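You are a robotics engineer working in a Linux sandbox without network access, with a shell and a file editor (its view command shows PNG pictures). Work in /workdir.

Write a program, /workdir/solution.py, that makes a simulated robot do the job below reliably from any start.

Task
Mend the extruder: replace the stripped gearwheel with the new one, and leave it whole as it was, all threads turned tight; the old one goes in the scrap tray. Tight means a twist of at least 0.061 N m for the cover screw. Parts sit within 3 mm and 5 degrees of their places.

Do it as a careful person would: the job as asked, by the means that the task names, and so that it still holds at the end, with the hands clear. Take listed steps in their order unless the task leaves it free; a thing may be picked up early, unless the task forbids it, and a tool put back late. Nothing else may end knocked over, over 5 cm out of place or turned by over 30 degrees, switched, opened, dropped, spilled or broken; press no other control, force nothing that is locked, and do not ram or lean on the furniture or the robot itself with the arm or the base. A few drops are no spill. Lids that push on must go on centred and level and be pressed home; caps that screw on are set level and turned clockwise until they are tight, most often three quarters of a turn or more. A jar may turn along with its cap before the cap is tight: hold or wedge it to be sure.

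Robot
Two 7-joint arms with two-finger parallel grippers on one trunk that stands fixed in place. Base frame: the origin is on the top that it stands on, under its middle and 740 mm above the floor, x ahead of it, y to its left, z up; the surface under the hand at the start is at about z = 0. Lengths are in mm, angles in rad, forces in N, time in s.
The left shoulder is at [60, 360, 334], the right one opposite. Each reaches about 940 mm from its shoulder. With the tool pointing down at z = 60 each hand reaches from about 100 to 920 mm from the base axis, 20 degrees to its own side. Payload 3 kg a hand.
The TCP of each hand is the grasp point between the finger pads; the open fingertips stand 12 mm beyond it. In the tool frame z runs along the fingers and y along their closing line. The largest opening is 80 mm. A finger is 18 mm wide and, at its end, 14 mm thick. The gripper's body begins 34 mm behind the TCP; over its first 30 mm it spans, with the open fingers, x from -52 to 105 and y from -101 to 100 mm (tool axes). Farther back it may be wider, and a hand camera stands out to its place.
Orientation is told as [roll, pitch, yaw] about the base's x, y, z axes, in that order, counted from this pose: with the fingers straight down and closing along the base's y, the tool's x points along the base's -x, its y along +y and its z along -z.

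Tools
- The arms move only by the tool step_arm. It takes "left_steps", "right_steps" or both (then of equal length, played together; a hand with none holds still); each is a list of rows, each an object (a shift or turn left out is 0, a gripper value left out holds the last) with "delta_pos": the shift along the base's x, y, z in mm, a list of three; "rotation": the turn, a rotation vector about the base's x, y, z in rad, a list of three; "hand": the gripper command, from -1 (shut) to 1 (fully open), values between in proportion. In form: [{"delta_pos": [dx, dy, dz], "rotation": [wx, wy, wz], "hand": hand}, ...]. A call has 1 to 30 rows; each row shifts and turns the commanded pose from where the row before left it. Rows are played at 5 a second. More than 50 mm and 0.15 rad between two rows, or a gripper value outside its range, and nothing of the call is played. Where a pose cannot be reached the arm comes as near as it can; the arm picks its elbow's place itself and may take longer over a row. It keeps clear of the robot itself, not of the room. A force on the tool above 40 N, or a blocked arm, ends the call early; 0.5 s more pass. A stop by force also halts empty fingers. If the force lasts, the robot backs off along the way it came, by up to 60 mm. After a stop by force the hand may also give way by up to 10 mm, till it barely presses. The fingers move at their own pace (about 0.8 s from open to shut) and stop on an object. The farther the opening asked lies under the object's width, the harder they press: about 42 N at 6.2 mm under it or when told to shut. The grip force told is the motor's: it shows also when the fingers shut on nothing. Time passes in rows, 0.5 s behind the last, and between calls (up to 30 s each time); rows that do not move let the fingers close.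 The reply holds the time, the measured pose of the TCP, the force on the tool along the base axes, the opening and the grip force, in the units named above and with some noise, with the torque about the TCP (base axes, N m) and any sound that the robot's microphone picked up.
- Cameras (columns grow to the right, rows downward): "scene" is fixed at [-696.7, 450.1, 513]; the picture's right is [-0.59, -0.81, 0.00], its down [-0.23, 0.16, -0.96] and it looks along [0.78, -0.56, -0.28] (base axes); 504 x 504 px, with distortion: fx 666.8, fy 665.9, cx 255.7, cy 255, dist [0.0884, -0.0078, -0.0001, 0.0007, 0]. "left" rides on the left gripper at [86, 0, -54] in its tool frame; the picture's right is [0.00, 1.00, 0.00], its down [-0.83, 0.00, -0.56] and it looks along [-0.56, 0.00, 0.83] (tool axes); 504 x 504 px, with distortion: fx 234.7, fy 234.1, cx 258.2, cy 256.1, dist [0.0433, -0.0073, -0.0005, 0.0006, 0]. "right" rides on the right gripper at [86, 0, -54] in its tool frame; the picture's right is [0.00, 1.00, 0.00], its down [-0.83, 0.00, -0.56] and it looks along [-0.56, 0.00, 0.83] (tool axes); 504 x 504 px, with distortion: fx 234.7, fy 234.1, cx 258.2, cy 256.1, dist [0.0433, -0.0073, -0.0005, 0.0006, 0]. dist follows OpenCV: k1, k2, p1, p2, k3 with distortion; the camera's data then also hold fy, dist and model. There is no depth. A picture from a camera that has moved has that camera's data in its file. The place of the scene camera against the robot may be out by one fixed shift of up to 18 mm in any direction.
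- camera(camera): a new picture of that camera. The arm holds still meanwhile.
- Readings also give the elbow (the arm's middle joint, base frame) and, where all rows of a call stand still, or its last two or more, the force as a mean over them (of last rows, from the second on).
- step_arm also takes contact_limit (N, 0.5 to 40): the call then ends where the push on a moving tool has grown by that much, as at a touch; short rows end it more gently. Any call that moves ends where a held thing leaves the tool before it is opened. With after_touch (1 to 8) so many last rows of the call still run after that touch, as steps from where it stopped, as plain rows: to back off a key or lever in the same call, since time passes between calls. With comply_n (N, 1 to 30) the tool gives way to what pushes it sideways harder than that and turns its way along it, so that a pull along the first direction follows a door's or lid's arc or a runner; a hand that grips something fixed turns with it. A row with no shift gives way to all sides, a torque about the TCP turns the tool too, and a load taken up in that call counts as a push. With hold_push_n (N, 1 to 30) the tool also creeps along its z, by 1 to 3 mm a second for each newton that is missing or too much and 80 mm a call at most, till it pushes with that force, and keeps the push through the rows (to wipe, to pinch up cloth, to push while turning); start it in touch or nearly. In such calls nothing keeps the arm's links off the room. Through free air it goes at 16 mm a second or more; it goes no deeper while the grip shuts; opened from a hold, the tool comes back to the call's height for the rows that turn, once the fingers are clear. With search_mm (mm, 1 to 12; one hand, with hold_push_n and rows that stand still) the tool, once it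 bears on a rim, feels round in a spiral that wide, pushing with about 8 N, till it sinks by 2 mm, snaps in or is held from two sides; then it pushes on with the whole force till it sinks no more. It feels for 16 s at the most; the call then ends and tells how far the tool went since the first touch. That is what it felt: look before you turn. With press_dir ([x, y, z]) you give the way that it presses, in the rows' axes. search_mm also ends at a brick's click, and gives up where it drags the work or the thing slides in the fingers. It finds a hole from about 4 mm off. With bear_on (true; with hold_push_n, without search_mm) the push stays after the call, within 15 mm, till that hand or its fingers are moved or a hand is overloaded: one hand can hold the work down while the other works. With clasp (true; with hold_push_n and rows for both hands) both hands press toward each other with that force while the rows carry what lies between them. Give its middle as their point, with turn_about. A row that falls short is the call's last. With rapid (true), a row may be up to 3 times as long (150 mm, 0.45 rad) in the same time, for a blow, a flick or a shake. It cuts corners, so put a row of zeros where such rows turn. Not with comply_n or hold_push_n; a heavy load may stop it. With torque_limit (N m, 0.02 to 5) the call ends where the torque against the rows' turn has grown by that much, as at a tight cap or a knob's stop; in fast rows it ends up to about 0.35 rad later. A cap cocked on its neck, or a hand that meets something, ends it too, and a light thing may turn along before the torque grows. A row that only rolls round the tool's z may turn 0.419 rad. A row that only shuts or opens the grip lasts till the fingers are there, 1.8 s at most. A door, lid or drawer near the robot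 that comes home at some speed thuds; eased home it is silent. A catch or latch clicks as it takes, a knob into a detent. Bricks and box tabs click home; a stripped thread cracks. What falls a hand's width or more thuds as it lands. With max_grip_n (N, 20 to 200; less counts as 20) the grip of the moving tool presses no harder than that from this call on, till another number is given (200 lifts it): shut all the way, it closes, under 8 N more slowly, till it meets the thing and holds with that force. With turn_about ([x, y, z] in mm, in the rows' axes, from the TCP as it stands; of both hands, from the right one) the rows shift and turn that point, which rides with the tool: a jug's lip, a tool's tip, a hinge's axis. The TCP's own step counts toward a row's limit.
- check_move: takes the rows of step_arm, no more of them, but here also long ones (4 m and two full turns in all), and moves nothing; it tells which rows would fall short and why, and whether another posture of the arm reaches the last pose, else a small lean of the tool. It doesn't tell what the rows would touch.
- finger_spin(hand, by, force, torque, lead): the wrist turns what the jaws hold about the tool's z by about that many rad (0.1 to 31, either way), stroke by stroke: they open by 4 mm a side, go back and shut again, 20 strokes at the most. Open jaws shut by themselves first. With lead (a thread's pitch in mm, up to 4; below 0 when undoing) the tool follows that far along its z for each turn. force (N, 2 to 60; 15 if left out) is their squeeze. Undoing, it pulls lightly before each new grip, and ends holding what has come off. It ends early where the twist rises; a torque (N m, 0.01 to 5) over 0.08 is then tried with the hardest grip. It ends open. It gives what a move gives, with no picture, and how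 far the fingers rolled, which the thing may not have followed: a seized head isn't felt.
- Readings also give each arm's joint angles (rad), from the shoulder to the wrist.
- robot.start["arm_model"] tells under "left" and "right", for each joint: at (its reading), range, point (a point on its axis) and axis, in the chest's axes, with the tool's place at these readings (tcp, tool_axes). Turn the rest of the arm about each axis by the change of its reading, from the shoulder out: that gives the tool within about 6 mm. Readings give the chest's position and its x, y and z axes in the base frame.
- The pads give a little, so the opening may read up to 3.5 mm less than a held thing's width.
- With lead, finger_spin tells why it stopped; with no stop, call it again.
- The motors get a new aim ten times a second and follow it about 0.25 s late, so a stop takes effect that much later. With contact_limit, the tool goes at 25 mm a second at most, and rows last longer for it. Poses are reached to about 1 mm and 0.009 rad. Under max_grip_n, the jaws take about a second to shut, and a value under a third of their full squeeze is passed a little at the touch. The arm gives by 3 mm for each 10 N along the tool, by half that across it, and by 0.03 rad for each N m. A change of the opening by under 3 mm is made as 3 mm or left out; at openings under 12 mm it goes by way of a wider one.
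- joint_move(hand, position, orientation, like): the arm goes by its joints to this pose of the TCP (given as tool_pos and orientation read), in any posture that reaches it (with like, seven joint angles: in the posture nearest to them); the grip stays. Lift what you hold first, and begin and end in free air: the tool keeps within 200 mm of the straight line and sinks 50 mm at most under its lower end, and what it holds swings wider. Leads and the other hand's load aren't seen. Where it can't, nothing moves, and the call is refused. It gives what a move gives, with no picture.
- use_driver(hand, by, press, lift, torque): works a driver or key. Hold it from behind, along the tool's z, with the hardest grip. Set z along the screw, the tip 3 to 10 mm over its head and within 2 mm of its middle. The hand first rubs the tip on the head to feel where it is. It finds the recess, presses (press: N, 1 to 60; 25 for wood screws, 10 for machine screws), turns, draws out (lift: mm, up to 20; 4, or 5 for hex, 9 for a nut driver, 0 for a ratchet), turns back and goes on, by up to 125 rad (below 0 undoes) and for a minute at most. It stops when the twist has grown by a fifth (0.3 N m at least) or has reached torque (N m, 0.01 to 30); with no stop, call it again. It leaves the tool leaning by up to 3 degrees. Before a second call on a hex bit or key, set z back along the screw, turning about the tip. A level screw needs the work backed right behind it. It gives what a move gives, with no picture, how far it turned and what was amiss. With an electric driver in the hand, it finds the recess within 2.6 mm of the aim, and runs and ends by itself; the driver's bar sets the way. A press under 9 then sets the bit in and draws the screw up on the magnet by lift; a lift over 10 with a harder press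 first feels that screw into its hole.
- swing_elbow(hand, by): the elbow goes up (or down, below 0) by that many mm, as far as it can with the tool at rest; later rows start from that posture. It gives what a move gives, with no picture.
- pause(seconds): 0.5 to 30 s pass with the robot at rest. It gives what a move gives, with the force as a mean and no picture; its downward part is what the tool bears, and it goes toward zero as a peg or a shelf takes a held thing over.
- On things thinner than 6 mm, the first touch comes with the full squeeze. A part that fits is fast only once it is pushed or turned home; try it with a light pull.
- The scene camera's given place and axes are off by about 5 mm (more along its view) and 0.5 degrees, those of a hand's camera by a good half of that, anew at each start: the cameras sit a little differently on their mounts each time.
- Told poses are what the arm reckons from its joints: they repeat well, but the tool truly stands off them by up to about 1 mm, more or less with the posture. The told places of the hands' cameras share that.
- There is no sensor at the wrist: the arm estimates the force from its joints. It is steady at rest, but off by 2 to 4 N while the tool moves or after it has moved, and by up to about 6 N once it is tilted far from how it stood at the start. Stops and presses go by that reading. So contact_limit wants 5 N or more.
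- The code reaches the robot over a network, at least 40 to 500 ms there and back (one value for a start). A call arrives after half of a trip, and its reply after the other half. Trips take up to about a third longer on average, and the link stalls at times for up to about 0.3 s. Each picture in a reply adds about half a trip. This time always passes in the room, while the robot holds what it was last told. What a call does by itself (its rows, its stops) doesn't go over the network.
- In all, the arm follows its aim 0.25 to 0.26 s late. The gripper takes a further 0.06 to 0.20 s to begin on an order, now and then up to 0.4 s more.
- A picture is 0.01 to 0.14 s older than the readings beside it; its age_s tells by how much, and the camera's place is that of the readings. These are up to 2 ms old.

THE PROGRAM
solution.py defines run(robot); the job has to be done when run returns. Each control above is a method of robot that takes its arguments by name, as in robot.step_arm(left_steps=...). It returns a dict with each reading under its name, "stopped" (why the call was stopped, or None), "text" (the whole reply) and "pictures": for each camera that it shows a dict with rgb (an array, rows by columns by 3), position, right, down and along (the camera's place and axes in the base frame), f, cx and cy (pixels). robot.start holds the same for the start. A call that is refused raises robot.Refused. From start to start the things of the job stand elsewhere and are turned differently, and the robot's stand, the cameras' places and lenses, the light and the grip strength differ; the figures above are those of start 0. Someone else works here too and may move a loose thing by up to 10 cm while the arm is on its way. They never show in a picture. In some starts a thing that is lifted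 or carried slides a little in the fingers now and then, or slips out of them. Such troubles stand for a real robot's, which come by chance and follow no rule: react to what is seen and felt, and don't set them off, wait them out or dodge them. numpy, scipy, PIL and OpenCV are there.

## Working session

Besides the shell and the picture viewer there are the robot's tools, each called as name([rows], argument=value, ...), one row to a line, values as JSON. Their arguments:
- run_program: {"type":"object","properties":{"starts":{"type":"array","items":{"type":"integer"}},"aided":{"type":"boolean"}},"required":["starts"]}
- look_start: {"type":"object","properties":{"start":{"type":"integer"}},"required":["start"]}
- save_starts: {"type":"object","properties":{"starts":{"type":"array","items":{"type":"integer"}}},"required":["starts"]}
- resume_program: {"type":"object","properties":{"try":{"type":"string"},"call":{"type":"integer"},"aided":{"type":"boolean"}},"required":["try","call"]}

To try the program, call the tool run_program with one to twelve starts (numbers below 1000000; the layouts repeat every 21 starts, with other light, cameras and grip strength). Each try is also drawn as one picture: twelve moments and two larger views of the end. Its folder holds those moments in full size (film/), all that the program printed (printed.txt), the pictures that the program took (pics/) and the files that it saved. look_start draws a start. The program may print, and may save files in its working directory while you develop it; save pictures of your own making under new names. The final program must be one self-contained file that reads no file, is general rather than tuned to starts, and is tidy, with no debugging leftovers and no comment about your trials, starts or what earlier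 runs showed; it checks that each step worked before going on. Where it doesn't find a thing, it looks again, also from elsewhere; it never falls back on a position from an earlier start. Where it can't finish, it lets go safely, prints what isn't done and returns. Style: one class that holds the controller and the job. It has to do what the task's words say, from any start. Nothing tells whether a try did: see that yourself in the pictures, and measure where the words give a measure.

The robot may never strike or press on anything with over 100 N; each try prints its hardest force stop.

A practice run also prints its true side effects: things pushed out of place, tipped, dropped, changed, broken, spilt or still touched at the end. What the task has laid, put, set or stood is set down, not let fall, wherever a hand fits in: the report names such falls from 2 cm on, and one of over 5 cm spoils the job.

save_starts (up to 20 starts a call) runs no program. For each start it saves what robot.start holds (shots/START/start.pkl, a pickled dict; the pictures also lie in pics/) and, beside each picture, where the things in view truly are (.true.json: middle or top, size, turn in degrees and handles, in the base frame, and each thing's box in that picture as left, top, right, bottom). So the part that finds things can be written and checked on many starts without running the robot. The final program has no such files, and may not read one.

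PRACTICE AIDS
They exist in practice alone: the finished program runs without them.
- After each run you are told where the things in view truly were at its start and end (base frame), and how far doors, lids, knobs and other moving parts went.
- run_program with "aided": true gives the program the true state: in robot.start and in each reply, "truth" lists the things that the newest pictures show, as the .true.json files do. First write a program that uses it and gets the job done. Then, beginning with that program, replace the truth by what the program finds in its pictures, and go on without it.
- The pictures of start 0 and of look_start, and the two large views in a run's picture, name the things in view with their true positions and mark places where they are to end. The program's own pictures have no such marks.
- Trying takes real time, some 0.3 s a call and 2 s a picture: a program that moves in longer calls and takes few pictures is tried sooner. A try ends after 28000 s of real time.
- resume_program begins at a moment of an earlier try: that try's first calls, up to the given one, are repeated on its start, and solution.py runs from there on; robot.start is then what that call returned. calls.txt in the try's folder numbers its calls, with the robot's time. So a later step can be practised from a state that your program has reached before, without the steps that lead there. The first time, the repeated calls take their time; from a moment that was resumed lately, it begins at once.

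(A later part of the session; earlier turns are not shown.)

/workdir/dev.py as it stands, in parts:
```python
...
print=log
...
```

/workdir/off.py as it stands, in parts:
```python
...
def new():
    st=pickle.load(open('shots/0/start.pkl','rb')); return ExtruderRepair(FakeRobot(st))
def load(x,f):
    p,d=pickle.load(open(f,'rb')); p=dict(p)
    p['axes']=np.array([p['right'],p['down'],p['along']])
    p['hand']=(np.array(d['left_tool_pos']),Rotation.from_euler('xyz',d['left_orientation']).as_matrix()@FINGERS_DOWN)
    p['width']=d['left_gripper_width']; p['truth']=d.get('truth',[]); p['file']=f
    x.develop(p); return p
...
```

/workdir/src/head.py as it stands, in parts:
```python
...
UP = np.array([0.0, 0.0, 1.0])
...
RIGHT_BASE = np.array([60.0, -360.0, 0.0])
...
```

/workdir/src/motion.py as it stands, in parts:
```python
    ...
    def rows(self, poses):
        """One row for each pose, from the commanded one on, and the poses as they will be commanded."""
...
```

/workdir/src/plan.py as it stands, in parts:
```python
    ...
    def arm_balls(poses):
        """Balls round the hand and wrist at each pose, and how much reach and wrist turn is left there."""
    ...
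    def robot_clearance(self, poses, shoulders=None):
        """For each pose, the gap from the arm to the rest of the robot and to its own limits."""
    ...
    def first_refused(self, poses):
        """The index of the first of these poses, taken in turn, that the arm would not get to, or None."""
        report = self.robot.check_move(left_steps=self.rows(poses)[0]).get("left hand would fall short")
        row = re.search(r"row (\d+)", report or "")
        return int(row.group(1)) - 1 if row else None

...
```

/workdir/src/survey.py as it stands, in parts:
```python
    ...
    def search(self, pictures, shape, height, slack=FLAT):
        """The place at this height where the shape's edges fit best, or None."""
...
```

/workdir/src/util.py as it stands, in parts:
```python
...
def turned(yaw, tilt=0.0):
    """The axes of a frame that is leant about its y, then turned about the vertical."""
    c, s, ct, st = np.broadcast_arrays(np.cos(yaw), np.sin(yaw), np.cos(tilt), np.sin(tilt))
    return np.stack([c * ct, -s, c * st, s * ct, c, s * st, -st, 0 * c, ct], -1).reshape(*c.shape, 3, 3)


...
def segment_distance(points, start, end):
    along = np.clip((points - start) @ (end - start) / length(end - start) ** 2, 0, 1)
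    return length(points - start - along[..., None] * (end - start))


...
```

```bash
cd /workdir; head -6 runs/035_start3/log.txt | cut -c1-150; cat > t5.py <<'E'
exec(open('off.py').read())
import re,collections
D=[d for f in glob.glob('runs/035*/probe.pkl') for d in pickle.load(open(f,'rb'))]
x=new(); rows=[]
for rj,lj,a,g,rep in D:
    P=a+(g-a)*np.arange(1,31)[:,None]/30; c=x.robot_clearance(P,[rj[0]])
    if rep:
        k=int(re.search(r'row (\d+)',rep)[1])-1; why=re.search(r'\(row \d+: ([^;]*)',rep)[1]; why=re.sub(r' \(1 is.*','',why)
        rows.append((why,c[:k+1].min(),P[k],rj[0],k))
    else: rows.append(('ok',c.min(),P[c.argmin()],rj[0],30))
for why,n in collections.Counter(r[0] for r in rows).most_common(9):
    v=np.array([r[1] for r in rows if r[0]==why]); print(n,why,np.percentile(v,[5,25,50,75,95]).round(0))
for lo,hi in((-12,-5),(-5,0),(0,5),(5,10),(10,15),(15,25),(25,40),(40,200)):
    s=[r for r in rows if lo<=r[1]<hi]; print(lo,hi,len(s),'refused',sum(r[0]!='ok' for r in s))
bad=[r for r in rows if r[0]!='ok' and r[1]>10]
for why in set(r[0] for r in bad):
    b=[r for r in bad if r[0]==why]
    if len(b)>3:
        print(why,len(b))
        for r in b[::max(1,len(b)//12)]: print('   ',round(r[1]),r[2].round(1),r[3],r[4])
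E
python3 t5.py
```

```text
0.8 0.5992089197489021 None [107.0, 259.9, 641.0] [0.801, 0.099, 0.452, 2.154, -0.052, 0.902, 1.888]
0.8 -0.500791080251098 None [109.0, 260.0, 641.0] [0.742, 0.101, 0.511, 2.154, -0.061, 0.904, 0.785]
0.8 -1.6007910802510978 None [111.2, 260.9, 640.9] [0.681, 0.103, 0.574, 2.154, -0.068, 0.904, -0.309]
0.8 -2.700791080251098 None [112.1, 263.0, 640.9] [0.614, 0.105, 0.641, 2.159, -0.079, 0.901, -1.401]
0.8 -3.8007910802510976 None [115.0, 262.9, 641.0] [0.545, 0.112, 0.714, 2.159, -0.096, 0.899, -2.491]
-0.4 -4.224727276124633 None [112.1, 262.9, 641.2] [0.618, 0.105, 0.637, 2.157, -0.079, 0.904, -2.922]
2128 ok [-6.  6. 13. 30. 53.]
317 the arm would meet the other arm [-8. -1. 11. 15. 19.]
255 the arm would meet the robot's body [-8.  3.  7. 11. 15.]
-12 -5 178 refused 50
-5 0 230 refused 78
0 5 288 refused 84
5 10 440 refused 119
10 15 480 refused 152
15 25 396 refused 89
25 40 373 refused 0
40 200 315 refused 0
the arm would meet the robot's body 76
    11 [  55.8 -162.7  109.5   -0.4    0.2] 0.794 25
    15 [  96.1 -177.6  105.3   -2.9   -0.3] -0.394 26
    14 [ 181.1 -272.3  150.1   -0.3    0.7] 0.356 27
    11 [  55.8 -162.7  109.5   -0.4    0.2] 0.796 25
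    15 [  96.1 -177.6  105.3   -2.9   -0.3] -0.405 26
    14 [ 181.1 -272.3  150.1   -0.3    0.7] 0.351 27
    12 [ 114.  -160.6   99.8   -3.8   -0.3] 0.353 28
    10 [  92.7 -161.4  109.    -3.5   -0.2] -0.4 19
    12 [ 156.4 -275.9  162.2   -0.     0.3] 0.356 28
    13 [ 128.  -189.7  100.7   -2.9    0.1] 0.356 27
    11 [ 185.8 -229.6   89.5   -3.4   -0.1] 0.796 21
    24 [ 163.9 -259.4  133.4   -1.5   -0.5] -0.398 28
    11 [ 136.  -230.1   94.3    0.     0.7] 0.365 28
the arm would meet the other arm 165
    11 [ 137.6 -165.8   68.3   -1.5    0.6] 0.794 28
    16 [ 157.8 -156.4  199.1   -3.4   -0.2] -0.394 15
    12 [ 222.3 -185.6  243.5   -0.8    0.1] -0.394 4
    11 [ 175.9 -250.9  167.7   -0.9    0.1] 0.356 28
    11 [ 186.5 -190.7   86.2   -3.     0.1] -0.405 22
    19 [ 151.9 -130.8  187.2   -2.1    0.3] -0.405 13
    14 [ 199.3 -179.3  123.6    0.    -0.3] -0.405 18
    16 [ 192.1 -163.3  231.3   -4.2   -0. ] -0.4 4
    14 [ 145.5 -186.8  103.1   -1.8   -0. ] -0.4 20
    20 [145.7 -44.5 155.4  -1.7   0.6] -0.4 29
    15 [ 109.8 -132.7  172.3   -4.6   -0.2] -0.398 15
    14 [ 134.4 -188.9  135.5   -1.2   -0. ] -0.398 25
    18 [ 207.  -158.7  244.4   -0.9    0. ] -0.398 4
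```

```bash
cd /workdir; cat kin.py | head -40; cat > t6.py <<'E'
exec(open('off.py').read())
import re,collections
from scipy.optimize import least_squares
D={}
for f in sorted(glob.glob('runs/03[5-9]*/probe.pkl')):
    for d in pickle.load(open(f,'rb')): D[(round(d[0][0],1),*d[3].round(1))]=d
D=list(D.values()); print(len(D),'unique',sum(bool(d[4]) for d in D),'refused')
x=new()
def parts(P,sh):
    balls,radii,gap=x.arm_balls(P); top=RIGHT_BASE+334*UP; lobe=turned(sh)[:,1]
    return dict(sh=segment_distance(balls,top+62*lobe,top-79*lobe)-70-radii,base=segment_distance(balls,RIGHT_BASE,RIGHT_BASE+107*UP)-101-radii,pole=segment_distance(balls,0*UP,900*UP)-45-radii,
      col=segment_distance(balls,RIGHT_BASE+107*UP,top)-60-radii),balls
C=collections.defaultdict(list)
for rj,lj,a,g,rep in D:
    if not rep: continue
    k=int(re.search(r'row (\d+)',rep)[1])-1; P=a+(g-a)*np.array([[k+0.5]])/30; p,b=parts(P,rj[0]); o=min(p,key=lambda o:p[o].min()); i=p[o][0].argmin()
    C[('body' if 'body' in rep else 'arm',o,int(i))].append((p[o][0,i],*(b[0,i]-RIGHT_BASE*(o!='pole')),rj[0]))
for k,v in sorted(C.items()):
    v=np.array(v); print(k,len(v),np.percentile(v[:,0],[10,50,90]).round(0),'at',v[:,1:4].mean(0).round(),'+-',v[:,1:4].std(0).round())
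E
python3 t6.py
```

```text
import numpy as np, pickle
from scipy.spatial.transform import Rotation as Rot
from scipy.optimize import least_squares
R0=np.diag([-1.,1,-1])
def rpy2R(o): return Rot.from_euler('xyz',o).as_matrix()@R0
def down(yaw=0,pitch=0,roll=0):
    return Rot.from_euler('z',yaw).as_matrix()@Rot.from_euler('xy',[roll,pitch]).as_matrix()@R0
class Arm:
    def __init__(s,start,h):
        m=start['arm_model'][h]
        s.at=np.array(m['at']); s.rng=np.array(m['range']); s.pt=np.array(m['point']); s.ax=np.array(m['axis'])
        s.ax/=np.linalg.norm(s.ax,axis=1)[:,None]
        s.tcp=np.array(m['tcp']); s.R=np.array(m['tool_axes']).T
        s.c=np.array(start['chest position'])
    def fk(s,q,all=False):
        R=np.eye(3); t=np.zeros(3); pts=[]; axs=[]
        for i in range(7):
            pts.append(R@s.pt[i]+t+s.c); axs.append(R@s.ax[i])
            Ri=Rot.from_rotvec(s.ax[i]*(q[i]-s.at[i])).as_matrix()
            t=t+R@(s.pt[i]-Ri@s.pt[i]); R=R@Ri
        p=R@s.tcp+t+s.c
        return (p,R@s.R,np.array(pts),np.array(axs)) if all else (p,R@s.R)
    def ik(s,p,R,q0,n=100,margin=0.03):
        q=np.array(q0,float); lo=s.rng[:,0]+margin; hi=s.rng[:,1]-margin
        for it in range(n):
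            a,B,P,A=s.fk(q,True)
            e=np.r_[(p-a)/300,Rot.from_matrix(R@B.T).as_rotvec()]
            if np.abs(e).max()<1e-3: return q,True
            J=np.vstack([np.cross(A,a-P).T/300,A.T])
            for k in range(2):
                dq=J.T@np.linalg.solve(J@J.T+1e-3*np.eye(6),e)
                bl=((q<=lo+1e-6)&(dq<0))|((q>=hi-1e-6)&(dq>0))
                if not bl.any(): break
                J[:,bl]=0
            dq*=min(1,0.3/np.abs(dq).max())
            q=np.clip(q+dq,lo,hi)
        return q,False
if __name__=='__main__':
    st=pickle.load(open('shots/0/start.pkl','rb'))
    rs=np.random.RandomState(0)
676 unique 143 refused
('arm', 'base', 6) 1 [1. 1. 1.] at [ 33.  81. 192.] +- [0. 0. 0.]
('arm', 'base', 9) 1 [-3. -3. -3.] at [ 83. 124. 152.] +- [0. 0. 0.]
('arm', 'col', 0) 3 [3. 4. 6.] at [ 46.  64. 214.] +- [26. 16.  5.]
('arm', 'col', 1) 1 [-2. -2. -2.] at [ 58.  53. 261.] +- [0. 0. 0.]
('arm', 'col', 6) 1 [10. 10. 10.] at [ 80.  43. 224.] +- [0. 0. 0.]
('arm', 'col', 7) 1 [7. 7. 7.] at [ 84.  24. 244.] +- [0. 0. 0.]
('arm', 'col', 8) 1 [-24. -24. -24.] at [ 30.  42. 258.] +- [0. 0. 0.]
('arm', 'col', 13) 1 [5. 5. 5.] at [ 96.  60. 262.] +- [0. 0. 0.]
('arm', 'pole', 15) 19 [-5.  2. 14.] at [ 36. -97. 369.] +- [35.  7. 24.]
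('arm', 'sh', 1) 11 [ 5. 17. 18.] at [ 91. 133. 324.] +- [10. 15. 16.]
('arm', 'sh', 7) 4 [17. 18. 23.] at [ 72. 150. 321.] +- [16. 18. 17.]
('arm', 'sh', 10) 6 [-7. -1. 11.] at [ 53. 126. 286.] +- [45. 28. 18.]
('arm', 'sh', 11) 4 [ 1. 13. 17.] at [ 76. 155. 326.] +- [29. 29. 17.]
('arm', 'sh', 12) 5 [14. 17. 20.] at [ 76. 177. 340.] +- [16. 12. 22.]
('arm', 'sh', 13) 19 [-1.  6. 16.] at [ 60. 154. 337.] +- [30. 28. 27.]
('body', 'base', 0) 10 [ 6. 12. 16.] at [ 81.  77. 161.] +- [32. 32. 15.]
('body', 'base', 1) 1 [8. 8. 8.] at [ 67. 107. 135.] +- [0. 0. 0.]
('body', 'base', 6) 18 [ 5. 10. 14.] at [ 70.  91. 150.] +- [30. 22. 29.]
('body', 'base', 7) 1 [5. 5. 5.] at [ 71. 102. 126.] +- [0. 0. 0.]
('body', 'base', 8) 3 [ 7.  9. 10.] at [ 69.  97. 124.] +- [21. 19. 21.]
('body', 'base', 9) 14 [ 5.  7. 25.] at [ 94. 126. 152.] +- [33. 24. 23.]
('body', 'col', 6) 1 [10. 10. 10.] at [ 83.  34. 218.] +- [0. 0. 0.]
('body', 'col', 8) 1 [14. 14. 14.] at [ 25.  86. 251.] +- [0. 0. 0.]
('body', 'pole', 15) 10 [-8.  2. 11.] at [ 47. -89. 306.] +- [35. 16. 31.]
('body', 'sh', 8) 1 [18. 18. 18.] at [ 13. 128. 267.] +- [0. 0. 0.]
('body', 'sh', 10) 1 [19. 19. 19.] at [133.  35. 275.] +- [0. 0. 0.]
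('body', 'sh', 11) 1 [0. 0. 0.] at [ 41. 148. 291.] +- [0. 0. 0.]
('body', 'sh', 12) 1 [9. 9. 9.] at [116. 136. 297.] +- [0. 0. 0.]
('body', 'sh', 13) 2 [2. 4. 5.] at [-14. 134. 264.] +- [23. 12.  9.]
```

```bash
cd /workdir && wc -l src/*.py && cat build.sh && cat src/head.py src/util.py src/shapes.py src/init.py
```

```text
   65 src/gear.py
   34 src/head.py
   27 src/init.py
  721 src/job.py
   80 src/motion.py
  169 src/plan.py
  120 src/shapes.py
   85 src/survey.py
    4 src/tail.py
   89 src/util.py
  137 src/vision.py
 1531 total
#!/bin/bash
# build.sh [extra files]: assembles solution.py
cd /workdir; F=""
for n in head util shapes init motion plan vision survey gear job tail; do [ -f src/$n.py ] && F="$F src/$n.py"; done
cat $F "$@" > solution.py; python3 -m py_compile solution.py && wc -l solution.py
"""Mend the extruder: swap its stripped gearwheel for the new one.

The left hand does the work and its camera does the looking; the right arm is parked aside.
The two cover screws are turned with the fingers and stay in the cover while it is off.

Lengths are in mm and angles in rad. A hand pose is (x, y, z, yaw, tilt): the fingers close
along a level line, and tilt is the lean about that line. A thing's place is (origin, axes).
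"""
import contextlib
import re
from collections import namedtuple

import cv2
import numpy as np
from scipy.spatial.transform import Rotation

UP = np.array([0.0, 0.0, 1.0])
FINGERS_DOWN = np.diag([-1.0, 1.0, -1.0])
POSE_SCALE = np.array([1, 1, 1, 130, 200])  # about how far the hand's parts go for a unit of each

# The robot. Boxes are x, y and z ranges in the tool frame; a finger's y counts from its pad.
LEFT_SHOULDER = np.array([60.0, 360.0, 334.0])
RIGHT_BASE = np.array([60.0, -360.0, 0.0])
CAMERA_PLACE, CAMERA_AXIS = np.array([86.0, 0.0, -54.0]), np.array([-0.56, 0.0, 0.83])
HAND_BOXES = [(-25, 25, -102, 102, -70, -34), (-31, 31, -104, 104, -115, -70), (-53, -28, -18, 18, -81, -42),
              (72, 108, -17, 17, -82, -45), (28, 72, -6, 6, -95, -62)]
FINGER_BOXES = [(-9, 9, 0, 14, -4, 12), (-11, 11, 6, 22, -18, -4), (-12, 12, 10, 27, -34, -18)]
# Balls (x, y, z, radius) by which the arms keep apart; those from WRIST_BALLS on are the wrist.
HAND_BALLS = np.array([(0, y, z, 20) for y in (-82, -41, 41, 82) for z in (-57, -92)]
                      + [(93, 0, -65, 15), (7, 0, -57, 58), (4, 46, -125, 44), (0, 0, -140, 48),
                         (0, 0, -185, 48), (0, 0, -234, 48)], float)
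WRIST_BALLS = 10
OPEN_AIR = np.array([270.0, -60.0, 260.0])
SHOULDER_ANGLES = [0.4, 0.0, 0.8, -0.4, 1.2]


def wrap(angle):
    return (angle + np.pi) % (2 * np.pi) - np.pi


def length(vectors):
    return np.sqrt((np.asarray(vectors) ** 2).sum(-1))


def unit(vectors):
    return vectors / np.maximum(length(vectors), 1e-9)[..., None]


def grid(*ranges):
    return np.stack(np.meshgrid(*ranges, indexing="ij"), -1).reshape(-1, len(ranges))


def turned(yaw, tilt=0.0):
    """The axes of a frame that is leant about its y, then turned about the vertical."""
    c, s, ct, st = np.broadcast_arrays(np.cos(yaw), np.sin(yaw), np.cos(tilt), np.sin(tilt))
    return np.stack([c * ct, -s, c * st, s * ct, c, s * st, -st, 0 * c, ct], -1).reshape(*c.shape, 3, 3)


def heading(axes):
    return np.arctan2(axes[1, 0], axes[0, 0])


def tool_frame(pose):
    return turned(pose[..., 3], pose[..., 4]) @ FINGERS_DOWN


def raised(pose, height):
    return pose + np.array([0, 0, height, 0, 0])


def between(start, end, spacing):
    """Hand poses along the straight line, without its start."""
    count = int(length((end - start) * POSE_SCALE) / spacing) + 1
    return start + (end - start) * np.arange(1, count + 1)[:, None] / count


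def box_surface(box, spacing):
    points = grid(*[np.linspace(a, b, int(np.ceil((b - a) / spacing)) + 1) for a, b in np.reshape(box, (3, 2))])
    return points[((points == points.min(0)) | (points == points.max(0))).any(1)]


def box_distance(points, half):
    beyond = np.abs(points) - half
    return length(np.maximum(beyond, 0)) + np.minimum(beyond.max(-1), 0)


def segment_distance(points, start, end):
    along = np.clip((points - start) @ (end - start) / length(end - start) ** 2, 0, 1)
    return length(points - start - along[..., None] * (end - start))


def sample(image, pixels):
    """The image's values at a two-dimensional array of pixel places; zero outside it."""
    return cv2.remap(image, np.clip(pixels, -9, 2000).astype(np.float32), None, cv2.INTER_LINEAR)


def blurred(image, sigma):
    return cv2.GaussianBlur(np.float32(image), (0, 0), sigma)


def tint(image, colour):
    """How strongly each pixel leans to the colour, whatever its brightness."""
    image = blurred(image, 0.8)
    return image @ np.float32(colour) / (image.mean(2) + 10)


def mean_where(maps, shown):
    return (maps * shown).sum(0) / np.maximum(shown.sum(0), 1)


def hand_poses(points, yaws, tilts):
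    """Hand poses, with each yaw brought into the range in which the wrist works."""
    return np.c_[points, (yaws + 5.5) % (2 * np.pi) - 5.5, tilts + 0 * yaws]


def finger_depth(tilt):
    """How far the fingers' lowest corner lies under the TCP."""
    return 12 * np.cos(tilt) + 9 * np.abs(np.sin(tilt))


def require(condition, trouble):
    if not condition:
        raise RuntimeError(trouble)


ALL_ROUND, FAR_SIDE, FLANKS = (-2, 2), (-2, 0.05), (-0.2, 0.2)  # how much an edge may face the camera


def outline(centre, half, radius, colour, shows=ALL_ROUND, spacing=1.5):
    """Edge points of a level, rounded rectangle whose inside has more of the colour than its outside.

    A row holds a point, its outward normal, the colour, and where it shows.
    """
    a, b = half[0] - radius, half[1] - radius
    count = int(1.6 * radius / spacing) + 1
    rows = []
    for quarter, (x, y) in enumerate([(a, b), (-a, b), (-a, -b), (a, -b)]):
        arc = (quarter + np.arange(0.5, count) / count) * np.pi / 2
        rows += [(x + radius * np.cos(t), y + radius * np.sin(t), np.cos(t), np.sin(t)) for t in arc]
    for side in (-1, 1):
        rows += [(x, side * half[1], 0, side) for x in np.arange(spacing / 2 - a, a, spacing)]
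        rows += [(side * half[0], y, side, 0) for y in np.arange(spacing / 2 - b, b, spacing)]
    return np.array([(x + centre[0], y + centre[1], centre[2], u, v, 0, *colour, *shows) for x, y, u, v in rows])


def ring(centre, radius, colour, shows=ALL_ROUND):
    return outline(centre, (radius, radius), radius, colour, shows, spacing=1.0)


def cover_edges(lifts=(0, 0)):
    """The edges of the cover, with its screws standing so far above their seats."""
    heads = [ring(top + lift * UP, 4.1, -GREEN, FAR_SIDE if lift > SEATED else ALL_ROUND) for top, lift in zip(SCREWS, lifts)]
    return np.vstack([outline((0, 0, 0), (35, 20), 7, GREEN, FAR_SIDE), ring((5, 0, 0), 4.2, -GREEN), *heads])


def marks(radius, angles, heights, line, facing, weight):
    """Spots on a gearwheel where a line shows or, with a weight below zero, where none does.

    A row holds radius, angle from the camera's side and height, the line's direction, from where it is
    seen (outward, along the axis, from anywhere), and its weight.
    """
    spots = grid([radius], np.radians(angles), heights)
    return np.c_[spots, np.tile([*line, *facing, weight / len(spots)], (len(spots), 1))]


def gear_marks():
    outward, around, axial = np.eye(3)
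    near, far, whole, sides = np.arange(-70, 71, 14), np.arange(100, 261, 16), np.arange(0, 360, 15), [-90, 90]
    rows = [marks(13, near, np.arange(7.4, 15, 1.8), axial, (1, 0, 0), 1),
            marks(4.85, sides, np.arange(16, 24), axial, (0, 1, 0.5), 0.3),
            marks(6.3, sides, np.arange(16, 24), axial, (0, 1, 0.5), -0.3),
            marks(4.2, near, [23], around, (0, 1, 0.5), 0.2), marks(4, near, [25.5], around, (0, 1, 0.5), -0.2)]
    for way, shaft, end in ((1, np.arange(24, 32), 31.8), (-1, np.arange(1, 7), 0)):
        face, facing, past_disc = [11 + 4 * way], (0, way, 0), (0, way, 0.6)
        rows += [marks(12.8, whole, face, outward, facing, 1), marks(11, whole, face, outward, facing, -1),
                 marks(11.9, whole, face, around, facing, 1), marks(10.5, whole, face, around, facing, -1),
                 marks(14.7, far, face, outward, facing, -0.3), marks(13.6, near, [11 - 5.6 * way], axial, (0, way, 0.15), -0.6),
                 marks(3.95, sides, shaft, axial, past_disc, 0.6), marks(5.3, sides, shaft[2:], axial, past_disc, -0.6),
                 marks(3, whole, [end], around, facing, 0.5), marks(1.5, whole[::2], [end], around, facing, -0.5)]
    return np.vstack(rows)


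def peaks(score, least, count):
    """The places of the highest, well separated values on a map of the bench."""
    score, found = score.copy(), []
    while len(found) < count and score.max() > least:
        found.append(BENCH.reshape(-1, 2)[score.argmax()])
        score[length(BENCH - found[-1]) < 22] = -np.inf
    return found


def on_map(bench_map, points):
    return sample(np.float32(bench_map), (points[..., :2] - BENCH[0, 0])[..., ::-1] / 2)


# Colours, as weights of red, green and blue.
GREEN, RED, BLUE, BRASS = np.array([[-0.5, 1, -0.5], [1, -0.5, -0.5], [-0.5, -0.5, 1], [1, -0.3, -0.7]])
SHINY = BRASS + 0.25  # brass, or a glare on it

# A thing with a flat, coloured top: its edges, its colour, and that top's height in its frame and size.
Shape = namedtuple("Shape", "edges colour top size")

# The extruder and its cover share a frame: x along them, from the pinion to the gearwheel, and the
# origin in the middle of the cover's top when it is on.
COVER_TOP, COVER_LEGS = 78.3, 16.0
SCREWS = np.array([[-27.0, 0, 5], [27.0, 0, 5]])  # the tops of the tight screws
PITCH, SCREW_TRAVEL, SCREW_GRIP, SCREW_OPENING = 0.8, 4.4, 9.0, 16
SEATED = 1.2  # the most by which a screw that is down may seem to stand above its seat
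TEST_TWIST = 0.12  # N m: twice what is asked, since the arm tells a twist only roughly
BUSH = np.array([5.0, 0, -25.3])
COVER = Shape(cover_edges(), GREEN, 0, (70, 40))
COVER_POINTS = box_surface((-35, 35, -20, 20, -COVER_LEGS, 5), 8)
ON_COVER = ["cover", "screws", "body", "post 0", "post 1", "shaft"]
OPEN_EXTRUDER = Shape(np.vstack([outline((0, 0, -26.3), (35, 22), 6, GREEN, FAR_SIDE)]
                                + [ring((x, 0, -5), radius, colour) for x in (-27, 27)
                                   for radius, colour in ((4, SHINY), (2.2, -SHINY))]), GREEN, -26.3, (70, 44))
EMPTY_BUSH = np.vstack([ring(BUSH, 7, SHINY), ring(BUSH, 4.2, -SHINY)])
EMPTY_EXTRUDER = OPEN_EXTRUDER._replace(edges=np.vstack([OPEN_EXTRUDER.edges, EMPTY_BUSH]))

# A gearwheel's origin is the end of its short stub; the toothed disc lies 7 to 15 mm above it.
GEAR_MARKS = gear_marks()
GEAR_POINTS = np.vstack([outline((0, 0, z), (radius, radius), radius, UP, spacing=5)[:, :3]
                         for radius, z in ((4, 0), (13, 7), (13, 15), (4, 24), (4, 32))])
DISC_MIDDLE, GEAR_OPENING = 11.0, 37
OLD, NEW = "stripped gearwheel", "new gearwheel"
UPRIGHT = 0.97  # the least cosine of its lean at which a gearwheel stands
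GEAR_LEANS = [[0], [0.61], [2.09], [1.3, np.pi]]  # standing, tipped, head down, and propped on something
GEAR_HINT, GEAR_SEEN, GEAR_PLAIN = 0.75, 1.05, 1.45  # scores: worth a closer look, seen from two sides, beyond doubt

TRAY_TOP, TRAY_DEPTH = 26.0, 22.0
TRAY = Shape(outline((0, 0, 0), (50, 42.5), 10, RED, FAR_SIDE, spacing=3), RED, 0, (100, 85))
DRIVER_TOP = 149.0
DRIVER = np.vstack([ring((0, 0, z), 12.2, RED, FLANKS) for z in range(-60, -8, 6)]
                   + [ring((0, 0, 0), 8.3, -RED, (0.3, 2))])

# How far a guess at a place may be off: a shift and a turn.
FLAT, LOOSE = np.array([[8, 8, 0, 0, 0, 0.2], [8, 8, 8, 0.2, 0.2, 0.2]])
MOUNT_SLACK = np.array([3, 3, 4, 0.006, 0.006, 0.006])

# The part of the bench that is searched, as a map with cells of 2 mm, and hand poses that overlook it.
BENCH = grid(np.arange(-80.0, 520, 2), np.arange(-720.0, 220, 2)).reshape(300, 470, 2)
OVERVIEWS = [(290, -60, 380, 0, 0.45), (300, -300, 345, 0, 0.35), (260, -180, 380, -3.1, 0.35)]
MORE_OVERVIEWS = [(290, -370, 350, -1.6, 0.0), (330, 40, 380, -0.8, 0.3)]


class ExtruderRepair:
    def __init__(self, robot):
        self.robot = robot
        self.state = robot.start
        self.random = np.random.default_rng(0)
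        self.aim = np.zeros(5)
        self.aim, self.aim_frame = self.measured(), self.measured_frame()
        self.opening = self.last_opening = 80.0
        self.load = np.zeros((0, 3))  # points on what the hand holds, in the tool frame
        self.obstacles = {}  # name: (centre, axes, half sizes, rounding)
        self.refused = []  # hand poses that the arm would not take
        self.failed = []  # hand poses at which a grip came to nothing
        self.body_points = np.vstack([box_surface(box, 12) for box in HAND_BOXES])
        self.finger_points = np.vstack([box_surface(box, 9) for box in FINGER_BOXES])
        self.balance = None  # gains that take the colour cast out of the pictures
        self.mount = np.zeros(6)  # the camera's shift and turn from where it is told to be
        self.mount_slack = MOUNT_SLACK
        self.held = None  # the place of what the hand holds, in the tool frame
        self.held_width = 0.0
        self.held_points = self.load
        self.overviews = self.first_overviews = self.gear_pictures = []
        self.gears = {}  # name: the place where it was last
        self.gripped = self.first_sight = None  # how a gearwheel sat and showed as the fingers shut on it
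        self.lifts = np.zeros(2)  # how far each screw stands above its seat
        self.extruder = self.home = self.tray = self.cover = None
```

```bash
cd /workdir && cat src/motion.py src/plan.py
```

```text
    # ------------------------------------------------------------------ the arms

    def call(self, name, **arguments):
        reply = getattr(self.robot, name)(**arguments)
        if "left_tool_pos" in reply:
            self.state = reply
        return reply

    @property
    def width(self):
        return self.state["left_gripper_width"]

    def measured(self):
        """The hand's pose as read, with the yaw counted on from the commanded one."""
        _, tilt, yaw = self.state["left_orientation"]
        return np.array([*self.state["left_tool_pos"], self.aim[3] + wrap(yaw - self.aim[3]), tilt])

    def measured_frame(self):
        return Rotation.from_euler("xyz", self.state["left_orientation"]).as_matrix() @ FINGERS_DOWN

    def rows(self, poses):
        """One row for each pose, from the commanded one on, and the poses as they will be commanded."""
        rows, aims = [], []
        pose, frame = self.aim, self.aim_frame
        for wanted in poses:
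            shift = np.round(wanted[:3] - pose[:3], 1)  # the arm takes tenths of a mm
            turn = Rotation.from_matrix(tool_frame(wanted) @ frame.T).as_rotvec()
            pose, frame = np.r_[pose[:3] + shift, wanted[3:]], tool_frame(wanted)
            rows.append({"delta_pos": shift.tolist(), "rotation": turn.tolist()})
            aims.append(pose)
        return rows, np.array(aims)

    def play(self, poses, **options):
        """Go through the poses, a row each. Returns None, or why the move ended early."""
        for first in range(0, len(poses), 30):
            rows, aims = self.rows(poses[first:first + 30])
            reply = self.call("step_arm", left_steps=rows, **options)
            why = reply["stopped"] or next((key for key in reply if "out of reach" in key), None)
            if why is None:
                self.aim, self.aim_frame = aims[-1], tool_frame(aims[-1])
                continue
            line = np.vstack([between(a, b, 0.1) for a, b in zip([self.aim, *aims], aims)])
            off = line - self.measured()
            off[:, 3] = wrap(off[:, 3])
            self.aim = line[length(off * POSE_SCALE).argmin()]
            self.aim_frame = tool_frame(self.aim)
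            if "row's line" not in why:
                self.aim, self.aim_frame = self.measured(), self.measured_frame()
            return why
        return None

    def move(self, goal, step=15, **options):
        """Go straight to the pose."""
        return self.play(between(self.aim, goal, step), **options)

    def settle(self):
        """After a move through free air: follow any drift of the arm's own aim from the one reckoned here."""
        self.aim = self.aim + 0.4 * (self.measured() - self.aim) * [1, 1, 1, 0, 0]

    def grip(self, opening):
        self.call("step_arm", left_steps=[{"hand": opening / 40 - 1}])
        self.opening, self.last_opening = opening or self.width + 2, opening or self.last_opening
        return self.width

    def park_right_arm(self, shoulder):
        """Stretch the right arm out to its side, high up, with its first joint at this angle."""
        model = self.robot.start["arm_model"]["right"]
        joints = [shoulder, -0.3, -1.57 - shoulder, 1.6, 0.0, 1.4, -0.8]
        tcp, axes = np.array(model["tcp"]), np.array(model["tool_axes"]).T
        for i in reversed(range(7)):
            turn = Rotation.from_rotvec(unit(np.array(model["axis"][i])) * (joints[i] - model["at"][i])).as_matrix()
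            tcp, axes = model["point"][i] + turn @ (tcp - model["point"][i]), turn @ axes
        try:
            self.call("joint_move", hand="right", position=(tcp + self.robot.start["chest position"]).tolist(),
                      orientation=Rotation.from_matrix(axes @ FINGERS_DOWN).as_euler("xyz").tolist(), like=joints)
        except self.robot.Refused:
            return False
        self.aim, self.aim_frame = self.measured(), self.measured_frame()
        return True

    # ------------------------------------------------------------------ keeping clear

    @staticmethod
    def arm_balls(poses):
        """Balls round the hand and wrist at each pose, and how much reach and wrist turn is left there."""
        frames = tool_frame(poses)
        along = frames[:, :, 2]
        span = poses[:, :3] - 207 * along - LEFT_SHOULDER
        elbow = 0.44 * span + np.sqrt(np.maximum(326 ** 2 - (0.44 * (length(span) - 80)) ** 2, 3600))[:, None] * UP
        inward = elbow - span
        inward = unit(inward - (inward * along).sum(1)[:, None] * along)
        wrist = LEFT_SHOULDER + span + 88 * inward
        across = 32 * np.cross(along, inward)
        balls = np.concatenate([HAND_BALLS[:, :3] @ frames.transpose(0, 2, 1) + poses[:, None, :3],
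                                (wrist + across)[:, None], (wrist - across)[:, None]], 1)
        roll = np.arctan2((inward * frames[:, :, 1]).sum(1), (inward * frames[:, :, 0]).sum(1))
        upright_roll = poses[:, 3] - np.arctan2(span[:, 1], span[:, 0])
        roll = upright_roll + wrap(roll - upright_roll)
        spare = np.minimum(718 - length(wrist - LEFT_SHOULDER), 100 * np.minimum(1.9 - roll, roll + 3.6))
        return balls, np.r_[HAND_BALLS[:, 3], 61, 61], spare

    def robot_clearance(self, poses, shoulders=None):
        """For each pose, the gap from the arm to the rest of the robot and to its own limits."""
        balls, radii, gap = self.arm_balls(poses)
        top = RIGHT_BASE + 334 * UP
        lobes = [turned(angle)[:, 1] for angle in shoulders or self.state["right_joint angles"][:1]]
        shoulder = [(segment_distance(balls, top + 62 * lobe, top - 79 * lobe) - 70 - radii).min(1) for lobe in lobes]
        base = (segment_distance(balls, RIGHT_BASE, RIGHT_BASE + 107 * UP) - 101 - radii).min(1)
        pole = (segment_distance(balls, 0 * UP, 900 * UP) - 45 - radii).min(1)
        refusals = [length((poses - pose) * POSE_SCALE) - 10 for pose in self.refused]
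        return np.min([gap, np.max(shoulder, 0), base, pole, *refusals], 0)

    def clearance(self, poses, close_to=None, shoulders=None):
        """For each pose, the least gap round the arm, up to 30 mm.

        With close_to, the hand is at its work: what it holds does not count, and the fingers may come
        as close as they like to the bench and to the obstacles named.
        """
        poses = np.atleast_2d(poses)
        fingers = self.finger_points + [0, self.opening / 2, 0]
        points = np.vstack([self.body_points, fingers, fingers * [1, -1, 1], self.load[:None if close_to is None else 0]])
        points = np.float32(points @ tool_frame(poses).transpose(0, 2, 1) + poses[:, None, :3])
        body = points[:, :len(self.body_points)]
        gap = np.min([self.robot_clearance(poses, shoulders), body[..., 2].min(1) - 4,
                      points[..., 2].min(1) + (0 if close_to is None else 30)], 0).clip(max=30)
        balls, radii, _ = self.arm_balls(poses)
        for name, (centre, axes, half, rounding) in self.obstacles.items():
            gaps = box_distance((balls - centre) @ axes, half) - rounding - radii
            gap = np.minimum(gap, gaps[:, WRIST_BALLS:].min(1))
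            near = (gaps.min(1) < gap + 60) & (gap > -5)
            local = ((body if name in (close_to or ()) else points)[near] - np.float32(centre)) @ np.float32(axes)
            gap[near] = np.minimum(gap[near], box_distance(local, np.float32(half)).min(1) - rounding)
        return gap

    def route(self, goal):
        """Corners of a clear way from the hand to the goal, or None."""
        ends = np.array([self.aim, goal])
        at_ends = self.clearance(ends)

        def clear(start, end):
            poses = between(start, end, 7)
            wanted = np.minimum(0.8 * at_ends, at_ends) - 0.5 + 0.06 * length((poses[:, None] - ends) * POSE_SCALE)
            wanted = wanted.min(1).clip(max=14)
            return all((self.clearance(poses[i::4]) >= wanted[i::4]).all() for i in range(min(4, len(poses))))

        if clear(*ends):
            return [goal]
        for height in np.arange(ends[:, 2].max(), 280, 25):
            path = [self.aim, *(np.r_[end[:2], height, end[3:]] for end in ends), goal]
            if all(clear(a, b) for a, b in zip(path, path[1:])):
                return path[1:]
        # Otherwise two trees of clear moves grow from the ends till they meet. A branch lists its poses from the root.
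        low, high = [0, -520, 60, -5.0, ends[:, 4].min() - 0.3], [420, 50, 380, 0.5, ends[:, 4].max() + 0.3]
        trees = [[[self.aim]], [[goal]]]
        for attempt in range(2500):
            tree, other = trees[attempt % 2], trees[1 - attempt % 2]
            target = self.random.uniform(low, high)
            if attempt % 8 < 4:
                target = raised(tree[self.random.integers(len(tree))][-1], 15) + self.random.normal(0, 15, 5) / POSE_SCALE
            branch = min(tree, key=lambda poses: length((poses[-1] - target) * POSE_SCALE))
            target = between(branch[-1], target, 60)[0]
            if not clear(branch[-1], target):
                continue
            tree.append(branch + [target])
            twin = min(other, key=lambda poses: length((poses[-1] - target) * POSE_SCALE))
            if clear(target, twin[-1]):
                path = (tree[-1] + twin[::-1])[::-1 if attempt % 2 else 1]
                corners = [0]
                while corners[-1] < len(path) - 1:
                    at = corners[-1]
                    corners.append(next(i for i in range(len(path) - 1, at, -1) if i == at + 1 or clear(path[at], path[i])))
                return [path[i] for i in corners[1:]]
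        return None

    def paced(self, corners):
        """Poses for the rows along a way: short rows where there is little room, and a rest at the end."""
        poses = []
        for start, end in zip([self.aim, *corners], corners):
            fine = between(start, end, 3)
            longest = min(13, int(0.145 * len(fine) / max(length((end - start)[3:]), 1e-6)))
            strides = np.clip(self.clearance(fine) / 2, 2, longest).astype(int)
            at = -1
            while at < len(fine) - 1:
                at = min(at + strides[at + 1:at + 1 + longest].min(), len(fine) - 1)
                poses.append(fine[at])
        return poses + poses[-1:]

    def first_refused(self, poses):
        """The index of the first of these poses, taken in turn, that the arm would not get to, or None."""
        report = self.robot.check_move(left_steps=self.rows(poses)[0]).get("left hand would fall short")
        row = re.search(r"row (\d+)", report or "")
        return int(row.group(1)) - 1 if row else None

    def travel(self, goal, then=()):
        """Go to the goal round all obstacles, provided that the arm could go on through the poses in then."""
        self.turn_right_shoulder(np.array([goal, *then]))
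        for _ in range(4):
            corners = self.route(goal) if self.clearance(goal)[0] > 0 else None
            if corners is None:
                return False
            path = np.array([self.aim, *corners, *then])
            spacing = max(35, length(np.diff(path, axis=0) * POSE_SCALE).sum() / max(30 - len(path), 1))
            legs = [between(a, b, spacing) for a, b in zip(path, path[1:])]
            checked = np.vstack(legs)[:30]
            refused = self.first_refused(checked)
            if refused is not None:
                self.refused.append(checked[refused])
                if refused >= sum(len(leg) for leg in legs[:len(corners)]) - 1:
                    return False
                continue
            why = self.play(self.paced(corners))
            if why is None:
                self.settle()
                return True
            if self.lost_load():
                return False
            self.refused.append(between(self.aim, goal, 25)[0])
        return False

    def turn_right_shoulder(self, poses):
        """Turn the right arm's wide shoulder out of the way of the left arm at these poses."""
        def room(shoulders=None):
            return self.robot_clearance(poses, shoulders).clip(-5, 12).mean()

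        best = max(SHOULDER_ANGLES, key=lambda angle: room([angle]))
        if room([best]) > room() + 0.7:
            if self.robot_clearance(self.aim[None], [best])[0] < 15 or not self.park_right_arm(best):
                corners = self.route(np.r_[OPEN_AIR, self.aim[3:]])
                if corners and self.play(self.paced(corners)) is None:
                    self.park_right_arm(best)

    def approach(self, poses, costs, rise=0.0, close_to=None, room=np.inf):
        """Go to rise mm above the best of these poses that there is room for. Returns that pose, or None."""
        gaps = np.minimum(room, self.clearance(poses, close_to, SHOULDER_ANGLES))
        for height, near in ((rise / 2, close_to), (rise, None)) if rise else ():
            fit = gaps > 1.5
            gaps[fit] = np.minimum(gaps[fit], self.clearance(raised(poses[fit], height), near, SHOULDER_ANGLES))
        scores = np.where(gaps > 1.5, 6 * np.log(gaps.clip(1, 16)) - costs, -np.inf)
        for pose in self.failed:
            scores -= 8 * (length((poses - pose) * POSE_SCALE) < 50)
        for _ in range(8):
            best = poses[scores.argmax()]
            if scores.max() == -np.inf or self.lost_load():
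                break
            if self.travel(raised(best, rise), [best] if rise else []):
                return best
            scores[length((poses - best) * POSE_SCALE) < 25] = -np.inf
        return None
```

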